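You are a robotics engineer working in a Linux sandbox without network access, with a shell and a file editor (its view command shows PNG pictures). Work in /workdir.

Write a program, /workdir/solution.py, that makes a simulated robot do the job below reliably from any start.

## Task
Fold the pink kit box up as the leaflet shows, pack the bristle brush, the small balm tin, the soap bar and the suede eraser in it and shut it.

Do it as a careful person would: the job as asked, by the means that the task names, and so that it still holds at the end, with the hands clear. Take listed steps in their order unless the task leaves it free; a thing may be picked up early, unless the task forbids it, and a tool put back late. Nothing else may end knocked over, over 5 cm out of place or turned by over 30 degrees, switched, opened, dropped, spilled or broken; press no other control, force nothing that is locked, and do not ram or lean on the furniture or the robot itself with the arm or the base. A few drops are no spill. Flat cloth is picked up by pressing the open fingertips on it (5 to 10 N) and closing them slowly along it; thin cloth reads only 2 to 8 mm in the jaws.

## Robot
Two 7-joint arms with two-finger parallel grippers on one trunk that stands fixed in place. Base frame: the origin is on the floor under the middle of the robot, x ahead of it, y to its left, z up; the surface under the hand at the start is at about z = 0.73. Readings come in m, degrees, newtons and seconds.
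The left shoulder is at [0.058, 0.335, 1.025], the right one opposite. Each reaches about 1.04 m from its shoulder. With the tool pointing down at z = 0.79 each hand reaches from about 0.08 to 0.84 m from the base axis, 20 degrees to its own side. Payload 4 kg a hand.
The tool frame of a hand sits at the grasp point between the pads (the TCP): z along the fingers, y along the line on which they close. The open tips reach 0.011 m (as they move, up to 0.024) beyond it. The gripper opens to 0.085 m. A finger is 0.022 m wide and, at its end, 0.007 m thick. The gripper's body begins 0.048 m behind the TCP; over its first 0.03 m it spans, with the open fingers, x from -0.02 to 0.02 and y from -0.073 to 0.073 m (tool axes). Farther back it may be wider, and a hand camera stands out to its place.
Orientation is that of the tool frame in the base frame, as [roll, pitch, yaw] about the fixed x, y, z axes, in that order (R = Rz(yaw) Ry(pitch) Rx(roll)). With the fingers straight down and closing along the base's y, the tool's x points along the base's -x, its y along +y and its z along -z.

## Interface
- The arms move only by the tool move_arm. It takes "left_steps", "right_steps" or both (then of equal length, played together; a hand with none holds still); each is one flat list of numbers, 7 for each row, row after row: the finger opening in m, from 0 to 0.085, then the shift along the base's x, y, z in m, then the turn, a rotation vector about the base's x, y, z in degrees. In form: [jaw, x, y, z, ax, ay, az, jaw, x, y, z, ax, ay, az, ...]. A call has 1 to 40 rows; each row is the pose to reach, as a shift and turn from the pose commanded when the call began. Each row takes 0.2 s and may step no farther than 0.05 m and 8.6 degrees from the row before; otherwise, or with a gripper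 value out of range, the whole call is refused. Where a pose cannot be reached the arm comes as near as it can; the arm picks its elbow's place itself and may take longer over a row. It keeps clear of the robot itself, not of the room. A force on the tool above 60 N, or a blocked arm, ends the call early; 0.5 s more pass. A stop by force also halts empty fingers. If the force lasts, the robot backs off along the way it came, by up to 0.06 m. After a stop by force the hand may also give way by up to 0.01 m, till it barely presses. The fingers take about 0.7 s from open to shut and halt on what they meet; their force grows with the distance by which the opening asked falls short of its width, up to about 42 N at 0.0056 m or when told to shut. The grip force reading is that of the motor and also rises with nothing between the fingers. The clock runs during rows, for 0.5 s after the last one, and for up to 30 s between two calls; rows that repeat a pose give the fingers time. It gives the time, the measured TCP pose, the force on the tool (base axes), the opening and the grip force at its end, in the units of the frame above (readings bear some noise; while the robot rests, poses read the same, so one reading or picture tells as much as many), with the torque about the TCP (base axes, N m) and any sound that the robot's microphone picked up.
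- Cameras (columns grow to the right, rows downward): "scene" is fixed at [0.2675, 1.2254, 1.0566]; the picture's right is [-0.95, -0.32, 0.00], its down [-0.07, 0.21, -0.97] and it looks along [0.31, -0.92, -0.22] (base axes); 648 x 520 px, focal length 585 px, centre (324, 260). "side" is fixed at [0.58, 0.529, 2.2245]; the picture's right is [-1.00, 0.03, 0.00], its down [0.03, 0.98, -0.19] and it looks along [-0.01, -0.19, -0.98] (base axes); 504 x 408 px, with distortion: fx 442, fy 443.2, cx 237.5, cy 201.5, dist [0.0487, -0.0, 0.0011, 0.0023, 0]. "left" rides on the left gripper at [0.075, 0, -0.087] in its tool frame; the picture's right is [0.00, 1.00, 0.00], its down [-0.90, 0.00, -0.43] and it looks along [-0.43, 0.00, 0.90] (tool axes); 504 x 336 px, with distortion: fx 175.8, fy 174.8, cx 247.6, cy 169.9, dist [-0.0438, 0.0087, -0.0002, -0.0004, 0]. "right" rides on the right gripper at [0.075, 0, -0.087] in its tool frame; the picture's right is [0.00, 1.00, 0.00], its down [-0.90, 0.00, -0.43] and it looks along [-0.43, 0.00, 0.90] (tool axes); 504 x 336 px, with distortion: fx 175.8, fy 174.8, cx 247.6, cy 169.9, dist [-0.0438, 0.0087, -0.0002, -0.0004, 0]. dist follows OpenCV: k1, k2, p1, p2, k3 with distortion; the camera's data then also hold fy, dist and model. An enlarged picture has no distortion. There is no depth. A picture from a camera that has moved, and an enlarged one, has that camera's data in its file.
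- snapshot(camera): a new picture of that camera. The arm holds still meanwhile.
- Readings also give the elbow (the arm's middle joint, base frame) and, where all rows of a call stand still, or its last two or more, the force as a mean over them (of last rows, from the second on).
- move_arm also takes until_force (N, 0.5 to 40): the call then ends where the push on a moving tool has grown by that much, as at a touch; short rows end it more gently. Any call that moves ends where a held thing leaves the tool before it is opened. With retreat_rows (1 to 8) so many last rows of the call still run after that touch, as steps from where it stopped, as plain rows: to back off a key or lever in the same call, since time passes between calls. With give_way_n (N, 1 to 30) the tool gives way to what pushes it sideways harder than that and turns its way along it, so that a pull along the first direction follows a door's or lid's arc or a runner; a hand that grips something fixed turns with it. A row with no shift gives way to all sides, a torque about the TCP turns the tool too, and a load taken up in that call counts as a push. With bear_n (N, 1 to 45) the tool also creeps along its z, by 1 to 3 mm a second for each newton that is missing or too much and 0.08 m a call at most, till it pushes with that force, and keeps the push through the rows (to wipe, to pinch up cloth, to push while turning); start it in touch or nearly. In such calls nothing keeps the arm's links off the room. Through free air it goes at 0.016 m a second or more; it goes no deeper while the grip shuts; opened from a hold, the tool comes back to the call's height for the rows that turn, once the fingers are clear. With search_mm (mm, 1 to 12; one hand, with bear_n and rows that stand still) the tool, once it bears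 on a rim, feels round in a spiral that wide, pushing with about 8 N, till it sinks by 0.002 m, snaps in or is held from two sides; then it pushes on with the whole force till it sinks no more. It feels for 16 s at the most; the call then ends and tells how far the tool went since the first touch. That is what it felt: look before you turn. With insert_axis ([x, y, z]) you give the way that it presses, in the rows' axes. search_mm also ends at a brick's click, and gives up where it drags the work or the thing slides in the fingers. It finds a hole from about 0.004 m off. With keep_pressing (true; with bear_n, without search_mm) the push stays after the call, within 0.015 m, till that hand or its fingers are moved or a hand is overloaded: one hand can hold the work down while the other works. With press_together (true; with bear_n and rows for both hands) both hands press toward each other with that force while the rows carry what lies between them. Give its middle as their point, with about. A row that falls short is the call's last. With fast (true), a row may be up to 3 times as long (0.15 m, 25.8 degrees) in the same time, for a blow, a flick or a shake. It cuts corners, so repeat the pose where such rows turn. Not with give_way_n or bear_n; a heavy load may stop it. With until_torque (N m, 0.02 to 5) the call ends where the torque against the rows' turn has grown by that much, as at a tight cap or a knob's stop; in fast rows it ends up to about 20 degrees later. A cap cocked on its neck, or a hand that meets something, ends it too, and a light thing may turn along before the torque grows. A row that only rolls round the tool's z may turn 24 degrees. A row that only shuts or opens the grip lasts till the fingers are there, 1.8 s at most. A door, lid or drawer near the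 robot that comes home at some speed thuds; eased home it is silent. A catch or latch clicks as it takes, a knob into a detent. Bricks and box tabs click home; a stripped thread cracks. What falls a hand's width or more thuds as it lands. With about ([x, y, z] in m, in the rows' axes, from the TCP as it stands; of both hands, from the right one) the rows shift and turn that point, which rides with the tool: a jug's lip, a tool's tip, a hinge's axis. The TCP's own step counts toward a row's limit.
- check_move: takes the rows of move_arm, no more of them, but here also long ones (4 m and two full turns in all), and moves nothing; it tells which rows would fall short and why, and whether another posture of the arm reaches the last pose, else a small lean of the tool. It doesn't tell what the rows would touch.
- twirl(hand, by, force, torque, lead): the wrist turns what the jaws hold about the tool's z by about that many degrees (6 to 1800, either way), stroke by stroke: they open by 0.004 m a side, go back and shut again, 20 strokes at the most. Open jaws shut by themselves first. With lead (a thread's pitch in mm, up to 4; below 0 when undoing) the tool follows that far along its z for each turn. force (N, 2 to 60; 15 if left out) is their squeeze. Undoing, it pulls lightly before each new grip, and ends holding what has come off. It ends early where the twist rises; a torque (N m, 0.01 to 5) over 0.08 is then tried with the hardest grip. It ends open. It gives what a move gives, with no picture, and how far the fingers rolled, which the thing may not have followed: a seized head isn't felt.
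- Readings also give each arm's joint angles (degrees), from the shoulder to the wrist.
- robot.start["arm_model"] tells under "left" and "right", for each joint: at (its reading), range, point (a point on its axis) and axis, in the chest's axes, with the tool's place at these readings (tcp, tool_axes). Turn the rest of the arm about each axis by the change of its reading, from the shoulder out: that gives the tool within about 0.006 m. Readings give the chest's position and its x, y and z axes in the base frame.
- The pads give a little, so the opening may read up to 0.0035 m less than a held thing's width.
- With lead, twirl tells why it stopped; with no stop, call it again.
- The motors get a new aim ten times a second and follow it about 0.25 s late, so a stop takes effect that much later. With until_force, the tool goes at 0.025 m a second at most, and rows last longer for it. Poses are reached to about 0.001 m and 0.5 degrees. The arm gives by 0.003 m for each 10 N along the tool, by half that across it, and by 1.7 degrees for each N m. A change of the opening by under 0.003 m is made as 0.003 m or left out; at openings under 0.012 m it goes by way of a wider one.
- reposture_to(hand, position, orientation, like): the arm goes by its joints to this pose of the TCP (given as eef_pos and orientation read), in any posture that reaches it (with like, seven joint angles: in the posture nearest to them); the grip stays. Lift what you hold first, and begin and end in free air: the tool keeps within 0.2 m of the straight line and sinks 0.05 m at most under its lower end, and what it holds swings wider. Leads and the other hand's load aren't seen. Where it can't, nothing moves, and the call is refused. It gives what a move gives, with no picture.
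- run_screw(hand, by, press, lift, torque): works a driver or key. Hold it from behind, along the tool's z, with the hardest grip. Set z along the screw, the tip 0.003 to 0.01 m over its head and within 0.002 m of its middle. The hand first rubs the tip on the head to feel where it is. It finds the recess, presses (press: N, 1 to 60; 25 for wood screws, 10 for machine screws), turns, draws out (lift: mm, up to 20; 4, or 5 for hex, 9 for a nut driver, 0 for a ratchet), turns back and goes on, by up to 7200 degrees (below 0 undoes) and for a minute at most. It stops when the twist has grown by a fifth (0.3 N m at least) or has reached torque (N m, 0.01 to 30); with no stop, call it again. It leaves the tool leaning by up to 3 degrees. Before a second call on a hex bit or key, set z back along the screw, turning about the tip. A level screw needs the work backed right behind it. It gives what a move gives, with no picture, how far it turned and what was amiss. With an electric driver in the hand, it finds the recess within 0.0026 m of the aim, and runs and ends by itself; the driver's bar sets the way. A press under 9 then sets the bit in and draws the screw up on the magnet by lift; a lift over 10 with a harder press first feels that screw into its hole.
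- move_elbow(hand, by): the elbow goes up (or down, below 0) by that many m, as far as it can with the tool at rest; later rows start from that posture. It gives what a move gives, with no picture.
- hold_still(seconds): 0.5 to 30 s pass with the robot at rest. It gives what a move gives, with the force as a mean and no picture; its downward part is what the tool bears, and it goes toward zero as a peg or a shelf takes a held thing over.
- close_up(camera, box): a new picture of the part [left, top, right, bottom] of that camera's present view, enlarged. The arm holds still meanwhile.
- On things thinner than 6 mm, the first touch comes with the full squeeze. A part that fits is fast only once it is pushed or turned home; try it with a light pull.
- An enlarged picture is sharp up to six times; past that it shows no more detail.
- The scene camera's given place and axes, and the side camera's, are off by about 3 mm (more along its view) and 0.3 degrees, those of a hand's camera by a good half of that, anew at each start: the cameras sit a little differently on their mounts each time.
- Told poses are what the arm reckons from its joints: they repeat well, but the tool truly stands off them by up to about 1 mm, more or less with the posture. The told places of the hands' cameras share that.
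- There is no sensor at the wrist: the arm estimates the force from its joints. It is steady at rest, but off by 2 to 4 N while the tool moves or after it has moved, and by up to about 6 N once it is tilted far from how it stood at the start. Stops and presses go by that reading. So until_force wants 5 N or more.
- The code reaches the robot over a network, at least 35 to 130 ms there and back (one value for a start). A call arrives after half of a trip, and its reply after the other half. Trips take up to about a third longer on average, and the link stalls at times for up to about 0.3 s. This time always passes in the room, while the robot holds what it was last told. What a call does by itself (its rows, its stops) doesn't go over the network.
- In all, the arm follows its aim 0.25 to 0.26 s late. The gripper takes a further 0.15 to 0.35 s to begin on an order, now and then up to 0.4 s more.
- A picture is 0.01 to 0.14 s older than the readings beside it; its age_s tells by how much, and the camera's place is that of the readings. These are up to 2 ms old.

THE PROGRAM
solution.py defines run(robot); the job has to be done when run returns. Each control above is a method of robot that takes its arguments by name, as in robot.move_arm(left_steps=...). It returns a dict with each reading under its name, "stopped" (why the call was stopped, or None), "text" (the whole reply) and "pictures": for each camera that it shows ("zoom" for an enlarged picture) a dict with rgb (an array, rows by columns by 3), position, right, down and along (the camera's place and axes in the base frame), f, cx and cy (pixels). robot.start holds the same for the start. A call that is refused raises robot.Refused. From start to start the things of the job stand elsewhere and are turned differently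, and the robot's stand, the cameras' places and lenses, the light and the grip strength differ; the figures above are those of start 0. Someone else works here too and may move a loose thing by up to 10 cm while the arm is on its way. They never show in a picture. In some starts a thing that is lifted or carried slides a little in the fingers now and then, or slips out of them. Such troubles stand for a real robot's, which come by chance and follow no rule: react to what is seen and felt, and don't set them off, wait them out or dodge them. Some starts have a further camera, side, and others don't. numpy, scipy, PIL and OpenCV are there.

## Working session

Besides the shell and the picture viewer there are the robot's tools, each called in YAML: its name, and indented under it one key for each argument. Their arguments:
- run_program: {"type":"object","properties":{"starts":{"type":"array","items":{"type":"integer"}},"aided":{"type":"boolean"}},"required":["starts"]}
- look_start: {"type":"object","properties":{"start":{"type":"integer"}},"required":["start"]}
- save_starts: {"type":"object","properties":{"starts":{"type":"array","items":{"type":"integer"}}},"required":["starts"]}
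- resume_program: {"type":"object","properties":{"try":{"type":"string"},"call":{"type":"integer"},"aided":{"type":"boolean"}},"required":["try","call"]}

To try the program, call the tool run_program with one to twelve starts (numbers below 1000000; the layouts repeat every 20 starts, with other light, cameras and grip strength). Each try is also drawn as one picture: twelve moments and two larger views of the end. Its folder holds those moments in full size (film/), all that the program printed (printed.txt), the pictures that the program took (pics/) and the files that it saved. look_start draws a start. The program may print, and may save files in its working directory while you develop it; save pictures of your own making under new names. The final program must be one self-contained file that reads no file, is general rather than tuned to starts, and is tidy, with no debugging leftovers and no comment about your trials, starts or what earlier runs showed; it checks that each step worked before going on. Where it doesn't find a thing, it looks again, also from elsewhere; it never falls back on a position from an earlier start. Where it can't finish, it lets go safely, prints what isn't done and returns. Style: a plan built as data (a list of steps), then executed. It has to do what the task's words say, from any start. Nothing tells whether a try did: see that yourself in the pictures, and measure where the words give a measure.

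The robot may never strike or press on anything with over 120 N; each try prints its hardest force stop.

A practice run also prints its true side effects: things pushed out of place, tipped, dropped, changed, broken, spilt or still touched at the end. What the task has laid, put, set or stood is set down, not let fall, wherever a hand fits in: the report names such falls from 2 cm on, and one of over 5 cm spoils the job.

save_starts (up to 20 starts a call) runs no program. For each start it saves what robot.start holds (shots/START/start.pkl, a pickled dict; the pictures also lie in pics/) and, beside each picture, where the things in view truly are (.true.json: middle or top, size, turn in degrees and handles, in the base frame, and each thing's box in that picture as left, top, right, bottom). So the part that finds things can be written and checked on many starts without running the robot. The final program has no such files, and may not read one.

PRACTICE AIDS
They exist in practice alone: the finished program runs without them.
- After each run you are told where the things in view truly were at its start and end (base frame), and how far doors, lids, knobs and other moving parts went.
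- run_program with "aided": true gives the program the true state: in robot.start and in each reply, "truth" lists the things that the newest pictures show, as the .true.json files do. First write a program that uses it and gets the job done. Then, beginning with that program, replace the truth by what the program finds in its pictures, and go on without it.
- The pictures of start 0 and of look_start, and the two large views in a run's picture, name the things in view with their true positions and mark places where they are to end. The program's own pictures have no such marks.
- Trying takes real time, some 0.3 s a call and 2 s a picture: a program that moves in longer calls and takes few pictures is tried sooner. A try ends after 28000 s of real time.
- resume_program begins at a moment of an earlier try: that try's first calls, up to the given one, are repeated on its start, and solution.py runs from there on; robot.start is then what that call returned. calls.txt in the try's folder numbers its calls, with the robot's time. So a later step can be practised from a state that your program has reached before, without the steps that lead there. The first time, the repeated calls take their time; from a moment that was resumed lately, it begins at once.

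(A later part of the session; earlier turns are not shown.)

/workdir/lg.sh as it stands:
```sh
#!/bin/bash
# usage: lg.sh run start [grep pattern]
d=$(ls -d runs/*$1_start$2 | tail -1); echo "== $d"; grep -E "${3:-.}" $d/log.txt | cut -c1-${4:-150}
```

run_program:
  starts: [9,14,6]
  aided: true

```text
start 9: the program ran to its end; ended at 146 s after 91 calls; force stops 0; side effects: none; picture: runs/040_start9/film.png
truly, at the start (base frame, m): pink kit box middle [0.561, 0.262, 0.731], turned -92.0 degrees; bristle brush middle [0.605, -0.06, 0.749], turned -90.0 degrees; pink kit box inside top [0.563, 0.262, 0.733], turned -92.0 degrees; small balm tin middle [0.53, 0.005, 0.748], turned -90.0 degrees; soap bar middle [0.525, -0.088, 0.748], turned -86.0 degrees; suede eraser middle [0.452, -0.03, 0.747], turned -95.0 degrees; pink kit box left side middle [0.565, 0.378, 0.731], turned to 0.0 degrees (shut 90.0, open 0.0); pink kit box left front ear middle [0.463, 0.382, 0.731], turned to -0.0 degrees (shut 90.0, open 0.0); pink kit box front wall middle [0.46, 0.266, 0.731], turned to -0.0 degrees (shut 90.0, open 0.0); pink kit box wall top middle [0.432, 0.267, 0.731], turned to -0.0 degrees (shut 90.0, open 0.0); pink kit box inner wall middle [0.405, 0.268, 0.731], turned to 0.0 degrees (shut 90.0, open 0.0); pink kit box left back ear middle [0.666, 0.375, 0.731], turned to 0.0 degrees (shut 90.0, open 0.0); pink kit box back wall middle [0.663, 0.259, 0.731], turned to -0.0 degrees (shut 90.0, open 0.0); pink kit box right side middle [0.557, 0.146, 0.731], turned to 0.0 degrees (shut 90.0, open 0.0); pink kit box right front ear middle [0.455, 0.15, 0.731], turned to -0.0 degrees (shut 90.0, open 0.0); goods board middle [0.53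, -0.04, 0.734], turned -90.0 degrees
truly, at the end (base frame, m): pink kit box middle [0.567, 0.265, 0.732], turned -91.0 degrees; bristle brush middle [0.605, -0.06, 0.749], turned -90.0 degrees; pink kit box inside top [0.569, 0.265, 0.733], turned -91.0 degrees; small balm tin middle [0.53, 0.005, 0.748], turned -90.0 degrees; soap bar middle [0.525, -0.088, 0.748], turned -86.0 degrees; suede eraser middle [0.452, -0.03, 0.747], turned -95.0 degrees; pink kit box left back ear middle [0.643, 0.337, 0.764], turned to 88.6 degrees (shut 90.0, open 0.0); pink kit box right back ear middle [0.639, 0.19, 0.764], turned to 88.5 degrees (shut 90.0, open 0.0); pink kit box left side middle [0.569, 0.365, 0.755], turned to 70.3 degrees (shut 90.0, open 0.0); pink kit box right side middle [0.565, 0.165, 0.755], turned to 70.3 degrees (shut 90.0, open 0.0); pink kit box left front ear middle [0.491, 0.34, 0.764], turned to 80.8 degrees (shut 90.0, open 0.0); pink kit box right front ear middle [0.488, 0.195, 0.764], turned to 81.2 degrees (shut 90.0, open 0.0); pink kit box back wall middle [0.668, 0.263, 0.732], turned to 0.0 degrees (shut 90.0, open 0.0); pink kit box left lid wing middle [0.77, 0.366, 0.732], turned to 0.0 degrees (shut 90.0, open 0.0); pink kit box right lid wing middle [0.765, 0.155, 0.732], turned to 0.0 degrees (shut 90.0, open 0.0); pink kit box inner wall middle [0.433, 0.268, 0.775], turned to 54.9 degrees (shut 90.0, open 0.0)
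truly, parts that move: pink kit box left side turns from 90 (shut) to 0 (open) degrees: 0 at the start, 0 to 136.5 on the way, 70.3 at the end; pink kit box left front ear turns from 90 (shut) to 0 (open) degrees: -0 at the start, -3.5 to 158.5 on the way, 80.8 at the end; pink kit box front wall turns from 90 (shut) to 0 (open) degrees: -0 at the start, -0.1 to 64.6 on the way, 21.2 at the end; pink kit box wall top turns from 90 (shut) to 0 (open) degrees: -0 at the start, -0 to 13.1 on the way, 1.2 at the end; pink kit box inner wall turns from 90 (shut) to 0 (open) degrees: 0 at the start, 0 to 92.8 on the way, 54.9 at the end; pink kit box left back ear turns from 90 (shut) to 0 (open) degrees: 0 at the start, -3.5 to 171.5 on the way, 88.6 at the end; pink kit box back wall turns from 90 (shut) to 0 (open) degrees: -0 at the start, -0 to -0 on the way, 0 at the end; pink kit box right side turns from 90 (shut) to 0 (open) degrees: 0 at the start, 0 to 136.8 on the way, 70.3 at the end

start 14: the program ran to its end; ended at 136 s after 84 calls; force stops 0; side effects: none; picture: runs/040_start14/film.png
truly, at the start (base frame, m): pink kit box middle [0.458, 0.115, 0.731], turned -85.0 degrees; bristle brush middle [0.505, -0.21, 0.749], turned -90.0 degrees; pink kit box inside top [0.459, 0.116, 0.733], turned -85.0 degrees; small balm tin middle [0.43, -0.145, 0.748], turned -90.0 degrees; soap bar middle [0.425, -0.238, 0.748], turned -86.0 degrees; suede eraser middle [0.352, -0.18, 0.747], turned -95.0 degrees; pink kit box right side middle [0.467, 0.0, 0.731], turned to 0.0 degrees (shut 90.0, open 0.0); pink kit box right front ear middle [0.365, -0.009, 0.731], turned to -0.0 degrees (shut 90.0, open 0.0); pink kit box front wall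 middle [0.357, 0.107, 0.731], turned to -0.0 degrees (shut 90.0, open 0.0); pink kit box right back ear middle [0.568, 0.008, 0.731], turned to 0.0 degrees (shut 90.0, open 0.0); pink kit box back wall middle [0.559, 0.124, 0.731], turned to -0.0 degrees (shut 90.0, open 0.0); pink kit box wall top middle [0.329, 0.105, 0.731], turned to -0.0 degrees (shut 90.0, open 0.0); pink kit box inner wall middle [0.302, 0.102, 0.731], turned to 0.0 degrees (shut 90.0, open 0.0); pink kit box left side middle [0.448, 0.231, 0.731], turned to 0.0 degrees (shut 90.0, open 0.0); pink kit box left front ear middle [0.346, 0.223, 0.731], turned to -0.0 degrees (shut 90.0, open 0.0); pink kit box left back ear middle [0.548, 0.239, 0.731], turned to 0.0 degrees (shut 90.0, open 0.0)
truly, at the end (base frame, m): pink kit box middle [0.461, 0.116, 0.732], turned -85.0 degrees; bristle brush middle [0.505, -0.21, 0.749], turned -90.0 degrees; pink kit box inside top [0.462, 0.116, 0.733], turned -85.0 degrees; small balm tin middle [0.43, -0.145, 0.748], turned -90.0 degrees; soap bar middle [0.425, -0.238, 0.748], turned -86.0 degrees; suede eraser middle [0.352, -0.18, 0.747], turned -95.0 degrees; pink kit box right back ear middle [0.541, 0.049, 0.764], turned to 88.5 degrees (shut 90.0, open 0.0); pink kit box left back ear middle [0.528, 0.196, 0.764], turned to 88.7 degrees (shut 90.0, open 0.0); pink kit box right side middle [0.469, 0.017, 0.755], turned to 70.3 degrees (shut 90.0, open 0.0); pink kit box left side middle [0.452, 0.215, 0.755], turned to 70.4 degrees (shut 90.0, open 0.0); pink kit box right front ear middle [0.39, 0.037, 0.764], turned to 81.8 degrees (shut 90.0, open 0.0); pink kit box left front ear middle [0.377, 0.182, 0.764], turned to 81.2 degrees (shut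 90.0, open 0.0); pink kit box back wall middle [0.562, 0.125, 0.732], turned to -0.0 degrees (shut 90.0, open 0.0); pink kit box right lid wing middle [0.669, 0.028, 0.732], turned to 0.0 degrees (shut 90.0, open 0.0); pink kit box left lid wing middle [0.651, 0.239, 0.732], turned to 0.0 degrees (shut 90.0, open 0.0); pink kit box inner wall middle [0.329, 0.105, 0.769], turned to 70.2 degrees (shut 90.0, open 0.0)
truly, parts that move: pink kit box right side turns from 90 (shut) to 0 (open) degrees: 0 at the start, 0 to 136.9 on the way, 70.3 at the end; pink kit box right front ear turns from 90 (shut) to 0 (open) degrees: -0 at the start, -4 to 159.2 on the way, 81.8 at the end; pink kit box front wall turns from 90 (shut) to 0 (open) degrees: -0 at the start, -0.1 to 42.9 on the way, 13.1 at the end; pink kit box right back ear turns from 90 (shut) to 0 (open) degrees: 0 at the start, -4 to 171.3 on the way, 88.5 at the end; pink kit box back wall turns from 90 (shut) to 0 (open) degrees: -0 at the start, -0 to -0 on the way, -0 at the end; pink kit box wall top turns from 90 (shut) to 0 (open) degrees: -0 at the start, -0 to 14.8 on the way, 3.1 at the end; pink kit box inner wall turns from 90 (shut) to 0 (open) degrees: 0 at the start, 0 to 138.4 on the way, 70.2 at the end; pink kit box left side turns from 90 (shut) to 0 (open) degrees: 0 at the start, 0 to 137.3 on the way, 70.4 at the end

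start 6: the program ran to its end; ended at 140 s after 85 calls; force stops 0; side effects: none; picture: runs/040_start6/film.png
truly, at the start (base frame, m): pink kit box middle [0.485, 0.055, 0.731], turned -90.0 degrees; bristle brush middle [0.555, -0.26, 0.749], turned -90.0 degrees; pink kit box inside top [0.487, 0.055, 0.733], turned -90.0 degrees; small balm tin middle [0.48, -0.195, 0.748], turned -90.0 degrees; soap bar middle [0.475, -0.288, 0.748], turned -86.0 degrees; suede eraser middle [0.402, -0.23, 0.747], turned -95.0 degrees; pink kit box back wall middle [0.587, 0.055, 0.731], turned to -0.0 degrees (shut 90.0, open 0.0); pink kit box left side middle [0.485, 0.171, 0.731], turned to 0.0 degrees (shut 90.0, open 0.0); pink kit box left back ear middle [0.586, 0.171, 0.731], turned to 0.0 degrees (shut 90.0, open 0.0); pink kit box front wall middle [0.384, 0.055, 0.731], turned to -0.0 degrees (shut 90.0, open 0.0); pink kit box lid middle [0.683, 0.055, 0.731], turned to 0.0 degrees (shut 90.0, open 0.0); pink kit box left lid wing middle [0.686, 0.161, 0.731], turned to 0.0 degrees (shut 90.0, open 0.0); pink kit box left front ear middle [0.383, 0.171, 0.731], turned to -0.0 degrees (shut 90.0, open 0.0); pink kit box right side middle [0.485, -0.061, 0.731], turned to 0.0 degrees (shut 90.0, open 0.0); pink kit box right back ear middle [0.586, -0.061, 0.731], turned to 0.0 degrees (shut 90.0, open 0.0); pink kit box wall top middle [0.356, 0.055, 0.731], turned to -0.0 degrees (shut 90.0, open 0.0)
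truly, at the end (base frame, m): pink kit box middle [0.487, 0.054, 0.732], turned -90.0 degrees; bristle brush middle [0.555, -0.26, 0.749], turned -90.0 degrees; pink kit box inside top [0.489, 0.054, 0.733], turned -90.0 degrees; small balm tin middle [0.48, -0.195, 0.748], turned -90.0 degrees; soap bar middle [0.475, -0.288, 0.748], turned -86.0 degrees; suede eraser middle [0.402, -0.23, 0.747], turned -95.0 degrees; pink kit box left back ear middle [0.56, 0.128, 0.764], turned to 88.8 degrees (shut 90.0, open 0.0); pink kit box right back ear middle [0.56, -0.019, 0.764], turned to 91.7 degrees (shut 90.0, open 0.0); pink kit box left side middle [0.487, 0.154, 0.755], turned to 70.5 degrees (shut 90.0, open 0.0); pink kit box right side middle [0.488, -0.045, 0.755], turned to 70.4 degrees (shut 90.0, open 0.0); pink kit box left front ear middle [0.409, 0.126, 0.764], turned to 81.3 degrees (shut 90.0, open 0.0); pink kit box right front ear middle [0.41, -0.019, 0.764], turned to 81.2 degrees (shut 90.0, open 0.0); pink kit box back wall middle [0.588, 0.055, 0.732], turned to -0.0 degrees (shut 90.0, open 0.0); pink kit box left lid wing middle [0.687, 0.161, 0.732], turned to 0.0 degrees (shut 90.0, open 0.0); pink kit box right lid wing middle [0.688, -0.05, 0.732], turned to 0.0 degrees (shut 90.0, open 0.0); pink kit box inner wall middle [0.353, 0.054, 0.765], turned to 71.7 degrees (shut 90.0, open 0.0)
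truly, parts that move: pink kit box back wall turns from 90 (shut) to 0 (open) degrees: -0 at the start, -0 to -0 on the way, -0 at the end; pink kit box left side turns from 90 (shut) to 0 (open) degrees: 0 at the start, 0 to 137.3 on the way, 70.5 at the end; pink kit box left back ear turns from 90 (shut) to 0 (open) degrees: 0 at the start, -4.9 to 172 on the way, 88.8 at the end; pink kit box front wall turns from 90 (shut) to 0 (open) degrees: -0 at the start, -0.1 to 45.2 on the way, 10.1 at the end; pink kit box lid turns from 90 (shut) to 0 (open) degrees: 0 at the start, 0 to 0 on the way, 0 at the end; pink kit box left lid wing turns from 90 (shut) to 0 (open) degrees: 0 at the start, 0 to 0 on the way, 0 at the end; pink kit box left front ear turns from 90 (shut) to 0 (open) degrees: -0 at the start, -5 to 158.6 on the way, 81.3 at the end; pink kit box right side turns from 90 (shut) to 0 (open) degrees: 0 at the start, 0 to 136.9 on the way, 70.4 at the end
```

```bash
cd /workdir && for s in 9 14 6; do ./lg.sh "" $s | sed -n '/LOOK ears_left/,$p' | grep -E 'LOOK|STOP|NOTE'; done
```

```text
[71] == LOOK ears_left t=114.5: sL=70 sR=70 feL=81 feR=81 beL=89 beR=88 box 566,265,-1
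[91] == LOOK front t=145.7: sL=70 sR=70 feL=81 feR=81 fw?=21 in=55 box 567,265,-1
[66] == LOOK ears_left t=108.3: sL=70 sR=70 feL=81 feR=82 beL=89 beR=89 box 459,115,5
[84] == LOOK front t=136.2: sL=70 sR=70 feL=81 feR=82 fw?=13 top?=3 in=70 box 461,116,5
[67] == LOOK ears_left t=110.3: sL=71 sR=70 feL=81 feR=81 beL=89 beR=92 box 485,54,0
[85] == LOOK front t=139.8: sL=70 sR=70 feL=81 feR=81 fw?=10 in=72 box 487,54,0
```

```bash
cd /workdir && cat src/a_rig.py && cat src/b_job.py
```

```text
import numpy as np
import cv2
from scipy.spatial.transform import Rotation as Rot

HANDS = ("left", "right")
SIGN = {"left": 1, "right": -1}
OTHER = {"left": "right", "right": "left"}
DOWN = np.diag([1.0, -1.0, -1.0])
SHOULDER, ARM, WRIST = (0.058, 0.335, 1.025), 0.722, 0.31


class Failed(Exception):
    """A step could not be carried out."""


def vec(*values):
    return np.array(values, float)


def sin(degrees):
    return np.sin(np.radians(degrees))


def cos(degrees):
    return np.cos(np.radians(degrees))


def turn(axis, degrees):
    return Rot.from_rotvec(np.asarray(axis, float) * degrees, degrees=True).as_matrix()


def tool_axes(heading, lean):
    """Tool pointing down, its camera toward `heading`, its body leaning by (toward x, toward y) degrees."""
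    return turn((-lean[1], lean[0], 0), 1) @ turn((0, 0, 1), heading) @ DOWN


def tip_reach(jaw):
    """How far the fingertips reach beyond the TCP at this opening."""
    return np.sqrt(0.0575 ** 2 - (jaw / 2 - 0.0055) ** 2) - 0.033


def pose(point, heading, lean=(0, 0), jaw=0.0, spot=(0, 0, 0)):
    """The pose [x, y, z, heading, lean x, lean y, jaw] that brings a spot of the fingertips to a point."""
    tcp = point - tool_axes(heading, lean) @ (np.asarray(spot, float) + (0, 0, tip_reach(jaw)))
    return np.r_[tcp, heading, lean, jaw]


def within_reach(hand, q):
    """The pose, leaned about the fingertips toward the shoulder as far as the arm needs to get there."""
    shoulder = vec(*SHOULDER) * (1, SIGN[hand], 1)
    tip = q[:3] + tool_axes(q[3], q[4:6])[:, 2] * tip_reach(q[6])
    for _ in range(3):
        way = shoulder - q[:3] + WRIST * tool_axes(q[3], q[4:6])[:, 2]
        lack = np.linalg.norm(way) - ARM
        if lack > 0:
            q = pose(tip, q[3], q[4:6] + np.degrees(lack / WRIST) * way[:2] / np.linalg.norm(way[:2]), q[6])
    return q


class Arms:
    """Moves the hands through absolute poses and keeps track of what was last commanded."""

    def __init__(self, robot):
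        self.robot, self.state = robot, robot.start
        self.aim, self.heard = {}, ""
        for hand in HANDS:
            wound = self.state[hand + "_joint angles"][6] * np.sign(self.state["arm_model"][hand]["axis"][6][2])
            self.aim[hand] = self.measured(hand, wound)

    def call(self, name, **arguments):
        reply = getattr(self.robot, name)(**arguments)
        if "left_eef_pos" in reply:
            self.state = reply
        self.heard += " ".join(line for line in reply["text"].splitlines() if "heard:" in line)
        return reply

    def measured(self, hand, near=None):
        near = self.aim[hand][3] if near is None else near
        axes = Rot.from_euler("xyz", self.state[hand + "_orientation"], degrees=True).as_matrix()
        up = -axes[:, 2]
        lean = up[:2] / max(np.hypot(*up[:2]), 1e-9) * np.degrees(np.arctan2(np.hypot(*up[:2]), up[2]))
        ahead = turn((lean[1], -lean[0], 0), 1) @ axes[:, 0]
        heading = near + (np.degrees(np.arctan2(ahead[1], ahead[0])) - near + 180) % 360 - 180
        return np.r_[self.state[hand + "_eef_pos"], heading, lean, np.clip(self.width(hand), 0, 0.085)]

    def width(self, hand):
        return self.state[hand + "_gripper_width"]

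    def force(self, hand):
        return np.array(self.state[hand + "_contact_force"])

    def move(self, paths, step=0.04, **options):
        """Run {hand: [pose, ...]} in rows of at most `step` m. Returns why it was stopped, or None."""
        rows = {hand: [] for hand in paths}
        last = {hand: self.aim[hand] for hand in paths}
        for k in range(max(map(len, paths.values()))):
            goal = {hand: within_reach(hand, path[min(k, len(path) - 1)]) for hand, path in paths.items()}
            gaps = [goal[hand] - last[hand] for hand in paths]
            count = max(max(np.linalg.norm(d[:3]) / step, (abs(d[3]) + np.hypot(*d[4:6])) / 8.2) for d in gaps)
            count = max(1, int(np.ceil(count - 1e-6)))
            for hand in paths:
                rows[hand] += list(np.linspace(last[hand], goal[hand], count + 1)[1:])
            last = goal
        for first in range(0, len(next(iter(rows.values()))), 40):
            part = {hand: poses[first:first + 40] for hand, poses in rows.items()}
            steps = {hand + "_steps": self.steps(hand, poses) for hand, poses in part.items()}
            reply = self.call("move_arm", **steps, **options)
            stopped = reply["stopped"] or ("out of reach" if "out of reach" in reply["text"] else None)
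            self.aim.update({hand: poses[-1] for hand, poses in part.items()})
            if stopped:
                for hand in HANDS if reply["stopped"] else part:
                    self.aim[hand] = np.r_[self.measured(hand)[:6], self.aim[hand][6]]
                return stopped
        return None

    def steps(self, hand, poses):
        start = self.aim[hand]
        back = tool_axes(start[3], start[4:6]).T
        numbers = []
        for q in poses:
            spin = Rot.from_matrix(tool_axes(q[3], q[4:6]) @ back).as_rotvec(degrees=True)
            numbers += [float(np.clip(q[6], 0, 0.085)), *(q[:3] - start[:3]).tolist(), *spin.tolist()]
        return numbers

TABLE = 0.73
HALF_X, HALF_Y, WALL = 0.0765, 0.0915, 0.0495


class Box:
    def __init__(self):
        self.place = vec(0, 0, 0)
        self.angle = {}

    def point(self, x, y, z):
        return vec(*self.place[:2], TABLE) + turn((0, 0, 1), self.place[2]) @ vec(x, y, z)

    def pose(self, point, heading, lean=(0, 0), jaw=0.0, spot=(0, 0, 0)):
        yaw = self.place[2]
        return pose(self.point(*point), heading + yaw, turn((0, 0, 1), yaw)[:2, :2] @ lean, jaw, spot)


def raised(q, by):
    return q + vec(0, 0, by, 0, 0, 0, 0)


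def at_height(q, z):
    return np.r_[q[:2], TABLE + z, q[3:]]


def toward(degrees):
    return vec(cos(degrees), sin(degrees))


class Job:
    def __init__(self, robot):
        self.arms, self.box = Arms(robot), Box()

    def go(self, hand, path, **options):
        return self.arms.move({hand: path}, **options)

    def unwind(self):
        paths = {}
        for hand in HANDS:
            q = self.arms.aim[hand].copy()
            q[3], q[6] = np.clip(q[3], -100, 100), 0
            paths[hand] = [q]
        self.arms.move(paths)

    def travel(self, goals, height=0.12):
        paths = {}
        for hand, goal in goals.items():
            now = self.arms.aim[hand]
            paths[hand] = [at_height(now, max(height, now[2] - TABLE)), at_height(goal, max(height, goal[2] - TABLE)), goal]
        self.arms.move(paths)

    def holder(self, x, y, heading, lean):
        return self.box.pose((x, y, 0.003 + 0.011 * sin(np.hypot(*lean))), heading, lean)

    def press(self, hand, q, force, sideways=(0, 0)):
        """Press down at q till the hand bears with about that force and pushes sideways as asked."""
        arms = self.arms
        free, want = arms.force(hand), -vec(*sideways, -force)
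        goal = raised(q, -force / 3000)
        for _ in range(4):
            self.go(hand, [goal], step=0.008)
            miss = want - (arms.force(hand) - free)
            if abs(miss[2]) < 0.12 * force and np.linalg.norm(miss[:2]) < 4:
                break
            goal = goal - np.r_[np.clip(miss / (1600, 1600, 2300), -0.009, 0.009), 0, 0, 0, 0]
            goal[2] = max(goal[2], q[2] - 0.033)

    def let_go(self, hand, by=0.01):
        q = np.r_[self.arms.measured(hand)[:3], self.arms.aim[hand][3:]]
        self.go(hand, [q, raised(q, by)], step=0.015)

    def lift_edge(self, hand, hinge, out, length, heading, hold, angle, lean=(0, 0), force=28):
        box, arms = self.box, self.arms
        u = toward(out)
        spot = (-0.011 * cos(heading - out), 0, 0)
        shift = vec(0, 0)
        tip = lambda r, z: box.pose((*(hinge + (r + shift[0]) * u), z + shift[1]), heading, 1.5 * u + lean, spot=spot)
        ahead = turn((0, 0, 1), box.place[2])[:2, :2] @ u
        self.travel({hand: tip(length + 0.008, 0.02), OTHER[hand]: raised(hold, 0.008)})
        self.press(OTHER[hand], hold, 42, 9 * ahead)
        self.go(hand, [tip(length + 0.008, 0.005), tip(length + 0.008, -0.002), tip(length + 0.008, -0.002)])
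        shift[1] = arms.measured(hand)[2] - tip(length, 0)[2]
        r = length - force / 2100
        self.go(hand, [tip(length + 0.008, -0.001), tip(r, -0.001)], step=0.005)
        for _ in range(3):
            push = arms.force(hand)[:2] @ ahead
            if push > force - 2: break
            r -= min(0.009, (force - push) / 1400)
            self.go(hand, [tip(r, -0.001)], step=0.005)
        lag = (arms.measured(hand) - arms.aim[hand])[:2] @ ahead
        shift[0] = r + lag - length
        show(self, f'edge lag={lag*1000:.1f} shift={shift*1000}', 'both')
        self.go(hand, [tip((length - lag) * cos(a), (length - 0.008) * sin(a)) for a in np.linspace(0, angle, 7)[1:]]); show(self, 'up', hand)
        self.go(hand, [tip(length + 0.008, (length - 0.012) * sin(angle))], step=0.012); show(self, 'flip', hand)
        return tip, lag

    def flip(self, hand, hinge, out, length, heading, hold, depth):
        tip, lag = self.lift_edge(hand, hinge, out, length, heading, hold, 38)
        self.go(hand, [tip(length + 0.008, 0.005), tip(length + 0.008, 0), tip(length + 0.008, 0), tip(length, 0), tip(length - 0.5 * lag, 0)])
        h = length - 0.0085
        arc = [tip((length - lag * k) * cos(a), h * sin(a)) for a, k in ((12, .5), (24, .4), (36, .25), (50, .1), (65, 0))]
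        over = [tip(h * cos(a) + 0.0015 * sin(a), 0.0015 + h * sin(a) - 0.0015 * cos(a)) for a in [*np.arange(80, depth - 4, 14), depth, depth]]
        self.go(hand, arc + over); show(self, 'over', hand)
        self.go(hand, over[-3::-1] + [tip(0.035, 0.04)]); show(self, 'rest', hand)

    def raise_side(self, hand):
        s = SIGN[hand]
        self.flip(hand, vec(0, s * HALF_Y), 90 * s, WALL, 90 * s, self.holder(0, -0.03 * s, -90 * s, (0, -25 * s)), 141)

    def fold_ears(self, hand):
        s, box = SIGN[hand], self.box
        self.hold(OTHER[hand], self.holder(0, -0.03 * s, -90 * s, (0, -25 * s)), 18, {hand: box.pose((-0.115, s * 0.14, 0.08), 90 * s)})
        for end, depth in ((-1, 165), (1, 183)):
            def tip(a, r=0.045):
                out = HALF_Y + np.interp(a, (0, 60, 120), (0.0073, 0.0052, 0.0073))
                return box.pose((end * (0.0735 + r * cos(a) + 0.011 * sin(a)), s * (out - r * sin(a) + 0.014 * cos(a)), 0.027 + 0.012 * max(0, sin(a))), 90 * s)
            self.travel({hand: tip(-35)}, 0.09)
            path = [tip(a) for a in np.linspace(-15, depth, 12)]
            self.go(hand, path + path[-1:]); show(self, 'ear', hand)
            self.go(hand, path[-2:3:-1] + [tip(45), raised(tip(45), 0.05)]); show(self, 'rest')
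        tip = lambda y: box.pose((0, s * y, 0.028), 90 * s, spot=(-0.011, 0, 0))
        self.travel({hand: tip(0.14)}, 0.09)
        self.go(hand, [tip(0.0935), tip(0.0935), tip(0.125)], step=0.015); show(self, 'nudge')
        self.let_go(OTHER[hand])

    def hold(self, hand, q, force, others={}, height=0.12):
        self.travel({hand: raised(q, 0.008), **others}, height)
        self.press(hand, q, force)

    def lift_front(self):
        hold = self.holder(0.015, -0.01, 0, (12, 18))
        tip, _ = self.lift_edge('right', vec(-0.1285, -0.01), 180, 0.051, 0, hold, 48, (0, -12))
        at = lambda *points: [tip(-x / 1000 - 0.1285, z / 1000) for x, z in points]
        self.go('right', at((-190, 5), (-190, 0), (-190, 0), (-176, 0), (-172, 10), (-162, 28), (-145, 48)), step=0.015); show(self, 'front up', 'right')
        self.go('right', at((-122, 64), (-101, 74)), step=0.015); show(self, 'front up', 'right')
        self.go('right', at((-92, 74), (-88, 55), (-84, 40), (-78, 30), (-78, 30)), step=0.015); show(self, 'front up', 'right')
        self.go('right', at((-130, 40), (-165, 60), (-165, 110)), step=0.025); show(self, 'front rest')
        self.let_go('left')

    def stand_sides(self):
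        box = self.box
        around = lambda y, z, jaw: box.pose((-0.015, y, z), 180, jaw=jaw)
        ears = lambda y, z: box.pose((0.075, y, z), 0, jaw=0.085)
        self.travel({'right': around(-0.104, 0.07, 0.05), 'left': ears(0.014, 0.075)}, 0.13)
        self.go('right', [around(-0.104, 0.008, 0.05), around(-0.098, 0.007, 0.028), around(-0.0935, 0.006, 0.014), around(-0.0915, 0.005, 0.006)], step=0.02); show(self, 'around', 'right')
        self.go('left', [ears(0.014, 0.058), ears(0.007, 0.05), ears(0, 0.044)], step=0.008); show(self, 'ears', 'left')
        self.press('left', ears(0, 0.044), 20); show(self, 'ears', 'left')
        self.go('right', [around(-0.0915, 0.006, 0.025), around(-0.0915, 0.07, 0.025)]); show(self, 'off')

    def roll_front(self):
        box, hand, arms = self.box, 'right', self.arms
        shut = lambda x, z: box.pose((x, 0, z + 0.002), -90, (0, -12))
        self.travel({hand: shut(-0.175, 0.06)}, 0.13)
        hold = arms.aim['left']
        self.go(hand, [shut(x / 1000, z / 1000) for x, z in ((-81, 67), (-67, 59), (-63, 53), (-60, 48), (-57, 42), (-57, 36))], step=0.012); show(self, 'crease', 'both')
        fingers = lambda x, z, front=-0.078: box.pose(((x + front) / 2, 0, z + 0.002), -90, (0, -12), jaw=x - front)
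        self.go(hand, [shut(-0.055, 0.064), fingers(-0.05, 0.064, -0.11), fingers(-0.05, 0.064, -0.11), fingers(-0.041, 0.06, -0.11)]); show(self, 'open', hand)
        for x, z, f in ((-39, 45, -105), (-38, 42, -78), (-38, 34, -78), (-43, 25, -78), (-52, 17, -78), (-61, 14, -78), (-69, 13, -78), (-74, 13, -74)):
            for _ in range(2):
                if not arms.move({hand: [fingers(x / 1000, z / 1000, f / 1000)] * 2, 'left': [hold]}, step=0.012): break
            show(self, f'roll {x} {z} w={self.arms.width(hand)*1000:.1f} g={self.arms.state["right_grip_force"]}', hand)
        jam = arms.width(hand) > 0.014
        self.go(hand, [fingers(-0.064, 0.012, -0.084)] * 3 if not jam else [fingers(-0.02, 0.03, -0.105)] * 4); show(self, 'open', 'both')
        if not jam:
            self.go(hand, [fingers(-0.064, 0.066, -0.084), shut(-0.072, 0.066), shut(-0.072, 0.066), shut(-0.072, 0.056)]); show(self, 'over', 'both')
            self.go(hand, [shut(-0.072, 0.033)], step=0.005); show(self, 'lock', 'both')
        self.go(hand, [at_height(arms.aim[hand], 0.14)])
        self.let_go('left', 0.04); show(self, 'free')

    def pull(self):
        box = self.box
        way = box.place[0] - 0.41
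        if way > 0.008:
            fingers = lambda x, z: box.pose((x, 0, z), 0, jaw=0.085, spot=(-0.011, 0, 0))
            self.travel({'left': fingers(-0.05, 0.022), 'right': box.pose((-0.1, -0.22, 0.2), -90)})
            self.go('left', [fingers(-0.068 - way, 0.022)], step=0.012); show(self, 'pulled', 'left')
            self.go('left', [fingers(-0.055 - way, 0.022), fingers(-0.055 - way, 0.08)])

    def look(self, tag):
        self.travel({h: self.box.pose((0.05, SIGN[h] * 0.09, 0.212), 90 * SIGN[h], (0, 15 * SIGN[h])) for h in HANDS}, 0.235)
        record(self, tag)

    def fold_wing(self, hand):
        s = SIGN[hand]
        self.flip(hand, vec(0.21, s * 0.087), 90 * s, 0.041, 90 * s, self.holder(0.2, -0.035 * s, -90 * s, (0, -25 * s)), 98)

    def tuck_ear(self, hand, depth=178):
        s, box = SIGN[hand], self.box
        tip = lambda a, r=0.044: box.pose((0.0735 + r * cos(a) + 0.011 * sin(a), s * (HALF_Y - r * sin(a) + 0.0125 * cos(a)), 0.028), 90 * s)
        self.travel({hand: tip(50)}, 0.09)
        path = [tip(a) for a in np.linspace(50, depth, 9)]
        self.go(hand, path + path[-1:]); show(self, 'ear', hand)
        self.go(hand, path[-2:1:-1] + [raised(path[1], 0.05)]); show(self, 'rest')

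    def fold_flap(self):
        self.flip('left', vec(0.27, 0), 0, 0.0405, 0, self.holder(0.16, -0.01, -90, (-10, -25)), 186)

    def behind_lid(self, wall, lid=0, reach=0.124):
        """The pose of the shut left hand that holds the back wall and the lid at these angles."""
        if lid == 0:
            x, z = HALF_X + np.interp(wall, (20, 50), (0.191, 0.194)) * cos(wall) + 0.0015 * sin(wall), 0.194 * sin(wall) - 0.02
        else:
            x, z = HALF_X - reach * sin(lid) + 0.0015 * cos(lid), 0.05 + reach * cos(lid) + 0.0015 * sin(lid)
        return self.box.pose((x, 0, z), 0, spot=(-0.011, 0, 0))

    def raise_back(self):
        box = self.box
        hold = self.holder(-0.025, -0.01, -90, (-10, -25))
        def flap(a, jaw, up=0.015):
            return box.pose((HALF_X + 0.194 * cos(a) - up * sin(a), 0, 0.0015 + 0.194 * sin(a) + up * cos(a)), -90, (-a, 0), jaw)
        self.travel({'left': flap(0, 0.03, 0.055), 'right': raised(hold, 0.008)}, 0.1)
        self.press('right', hold, 20)
        self.go('left', [flap(0, 0.03), flap(0, 0.0), flap(0, 0.0)]); show(self, f'pinch w={self.arms.width("left")}', 'both')
        self.go('left', [flap(a, 0) for a in (8, 16, 24, 32, 40, 48)]); show(self, 'lifted', 'both')
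        self.go('left', [flap(a, 0) for a in (40, 32, 24, 18)] + [flap(18, 0.03)] * 2 + [flap(18, 0.03, 0.06)]); show(self, 'released', 'both')
        start = self.behind_lid(8) + np.r_[box.point(0.014, 0, 0) - box.point(0, 0, 0), 0, 0, 0, 0]
        self.travel({'left': start}, 0.14); show(self, 'behind', 'left')
        for angles in ((8, 15, 22), (30, 40), (50, 60, 70, 80, 90)):
            self.go('left', [self.behind_lid(a) for a in angles], step=0.025); show(self, f'up {angles[-1]}', 'left')
        self.go('left', [self.behind_lid(90, a) for a in (8, 16)], step=0.025); show(self, 'over', 'left')
        self.go('left', [self.behind_lid(90, 8)] + [self.behind_lid(a) for a in (85, 70, 55, 40, 30)]); show(self, 'rest', 'left')
        self.let_go('right'); show(self, 'free')

    def pack(self, name, width, place, heading):
        box, arms = self.box, self.arms
        t = TRUTH[name]
        hand = 'right' if box.place[1] < 0.23 else 'left'
        at = vec(*t['centre'][:2], t['foot_top_z'][0] + 0.004)
        yaw = heading if 'tin' in name else t['yaw']
        take = lambda jaw: np.r_[pose(at, yaw, jaw=width)[:6], jaw]
        self.travel({hand: take(width + 0.02), OTHER[hand]: box.pose((0.05, -SIGN[hand] * 0.25 - (0.3 if hand == 'left' else 0), 0.25), -90 * SIGN[hand])}, 0.2)
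        self.go(hand, [take(width - 0.005)] * 3); show(self, f'grip {name} w={arms.width(hand)*1000:.1f} g={arms.state[hand+"_grip_force"]}', hand)
        put = lambda z, jaw: np.r_[box.pose((*place, z), heading, jaw=width)[:6], jaw]
        self.travel({hand: put(0.018, width - 0.005)}, 0.13)
        self.go(hand, [put(0.004, width - 0.005)], step=0.005, until_force=6); show(self, 'down', hand)
        q = arms.aim[hand].copy(); q[6] = width + 0.01
        self.go(hand, [q, q, q, at_height(q, 0.11)])

    def straddle(self, hand, lid, depth=0.0, lift=0.0):
        """One fingertip lies on the lid, the other beside its wing, `depth` inside the wing's upright place."""
        s, jaw, slope = SIGN[hand], 0.066, 90 - lid
        ahead = np.interp(lid, (41, 62), (0.08, 0.094))
        x, z = HALF_X - ahead, 0.05 + (ahead * sin(slope) + 0.0015) / cos(slope)
        return self.box.pose((x + 0.011, s * (0.0885 - depth), z - jaw * sin(35) + lift), 0, (0, 35 * s), jaw, (0, -s * jaw / 2, 0))

    def lower_lid(self):
        box = self.box
        self.guide()
        self.travel({'left': self.behind_lid(28) + np.r_[0.008, 0, 0, 0, 0, 0, 0]}, 0.22)
        self.go('left', [self.behind_lid(a) for a in (32, 40, 50, 60, 70, 80, 90)] + [self.behind_lid(90, a) for a in (10, 20, 30, 38, 44, 41)], step=0.025); show(self, 'up', 'both')
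        self.let_go('right'); show(self, 'let go')
        self.go('right', [box.pose((-0.1, -0.16, 0.1), 90, (-10, -25)), self.straddle('right', 41, -0.075, 0.01), self.straddle('right', 41, -0.035, 0.006), self.straddle('right', 41, -0.035)]); show(self, 'right on', 'both')
        self.go('left', [raised(self.arms.aim['left'], 0.02), self.straddle('left', 41, -0.035, 0.04), self.straddle('left', 41, -0.035)]); show(self, 'left on', 'both')
        both = lambda *ways: self.arms.move({h: [self.straddle(h, *w) for w in ways] for h in HANDS}, step=0.01)
        both((41, 0.0)); show(self, 'squeeze', 'both')
        both((41, 0.006)); show(self, 'squeeze', 'both')
        for a in (48, 54):
            both((a, 0.006)); show(self, f'lid {a}', 'both')
        both((54, -0.015)); show(self, 'ease', 'both')
        both((54, -0.015, 0.04)); show(self, 'lift', 'both')

    def guide(self):
        guide = self.box.pose((-0.059, 0, 0.061), 180, (-25, 0), spot=(-0.011, 0, 0))
        self.travel({'right': raised(guide, 0.01)}, 0.12)
        self.press('right', guide, 15); show(self, 'guide', 'right')

    def shut_lid(self):
        box = self.box
        self.guide()
        self.travel({'left': self.behind_lid(90, 55, 0.095)}, 0.16)
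        for lids in ((64,), (69,), (74,), (79,)):
            self.go('left', [self.behind_lid(90, a, 0.095) for a in lids], step=0.015); show(self, f'lid {lids[-1]}', 'both')
        self.go('right', [box.pose((-0.085, 0, 0.07), 180, (-25, 0), spot=(-0.011, 0, 0)), box.pose((-0.11, -0.08, 0.1), 180, (-15, -10))]); show(self, 'away')
        for a in (84, 88, 92, 95):
            stop = self.go('left', [self.behind_lid(90, a, 0.095)], step=0.015, until_force=15); show(self, f'lid {a}', 'left')
            if stop: break
        self.let_go('left', 0.1); show(self, 'free')
```

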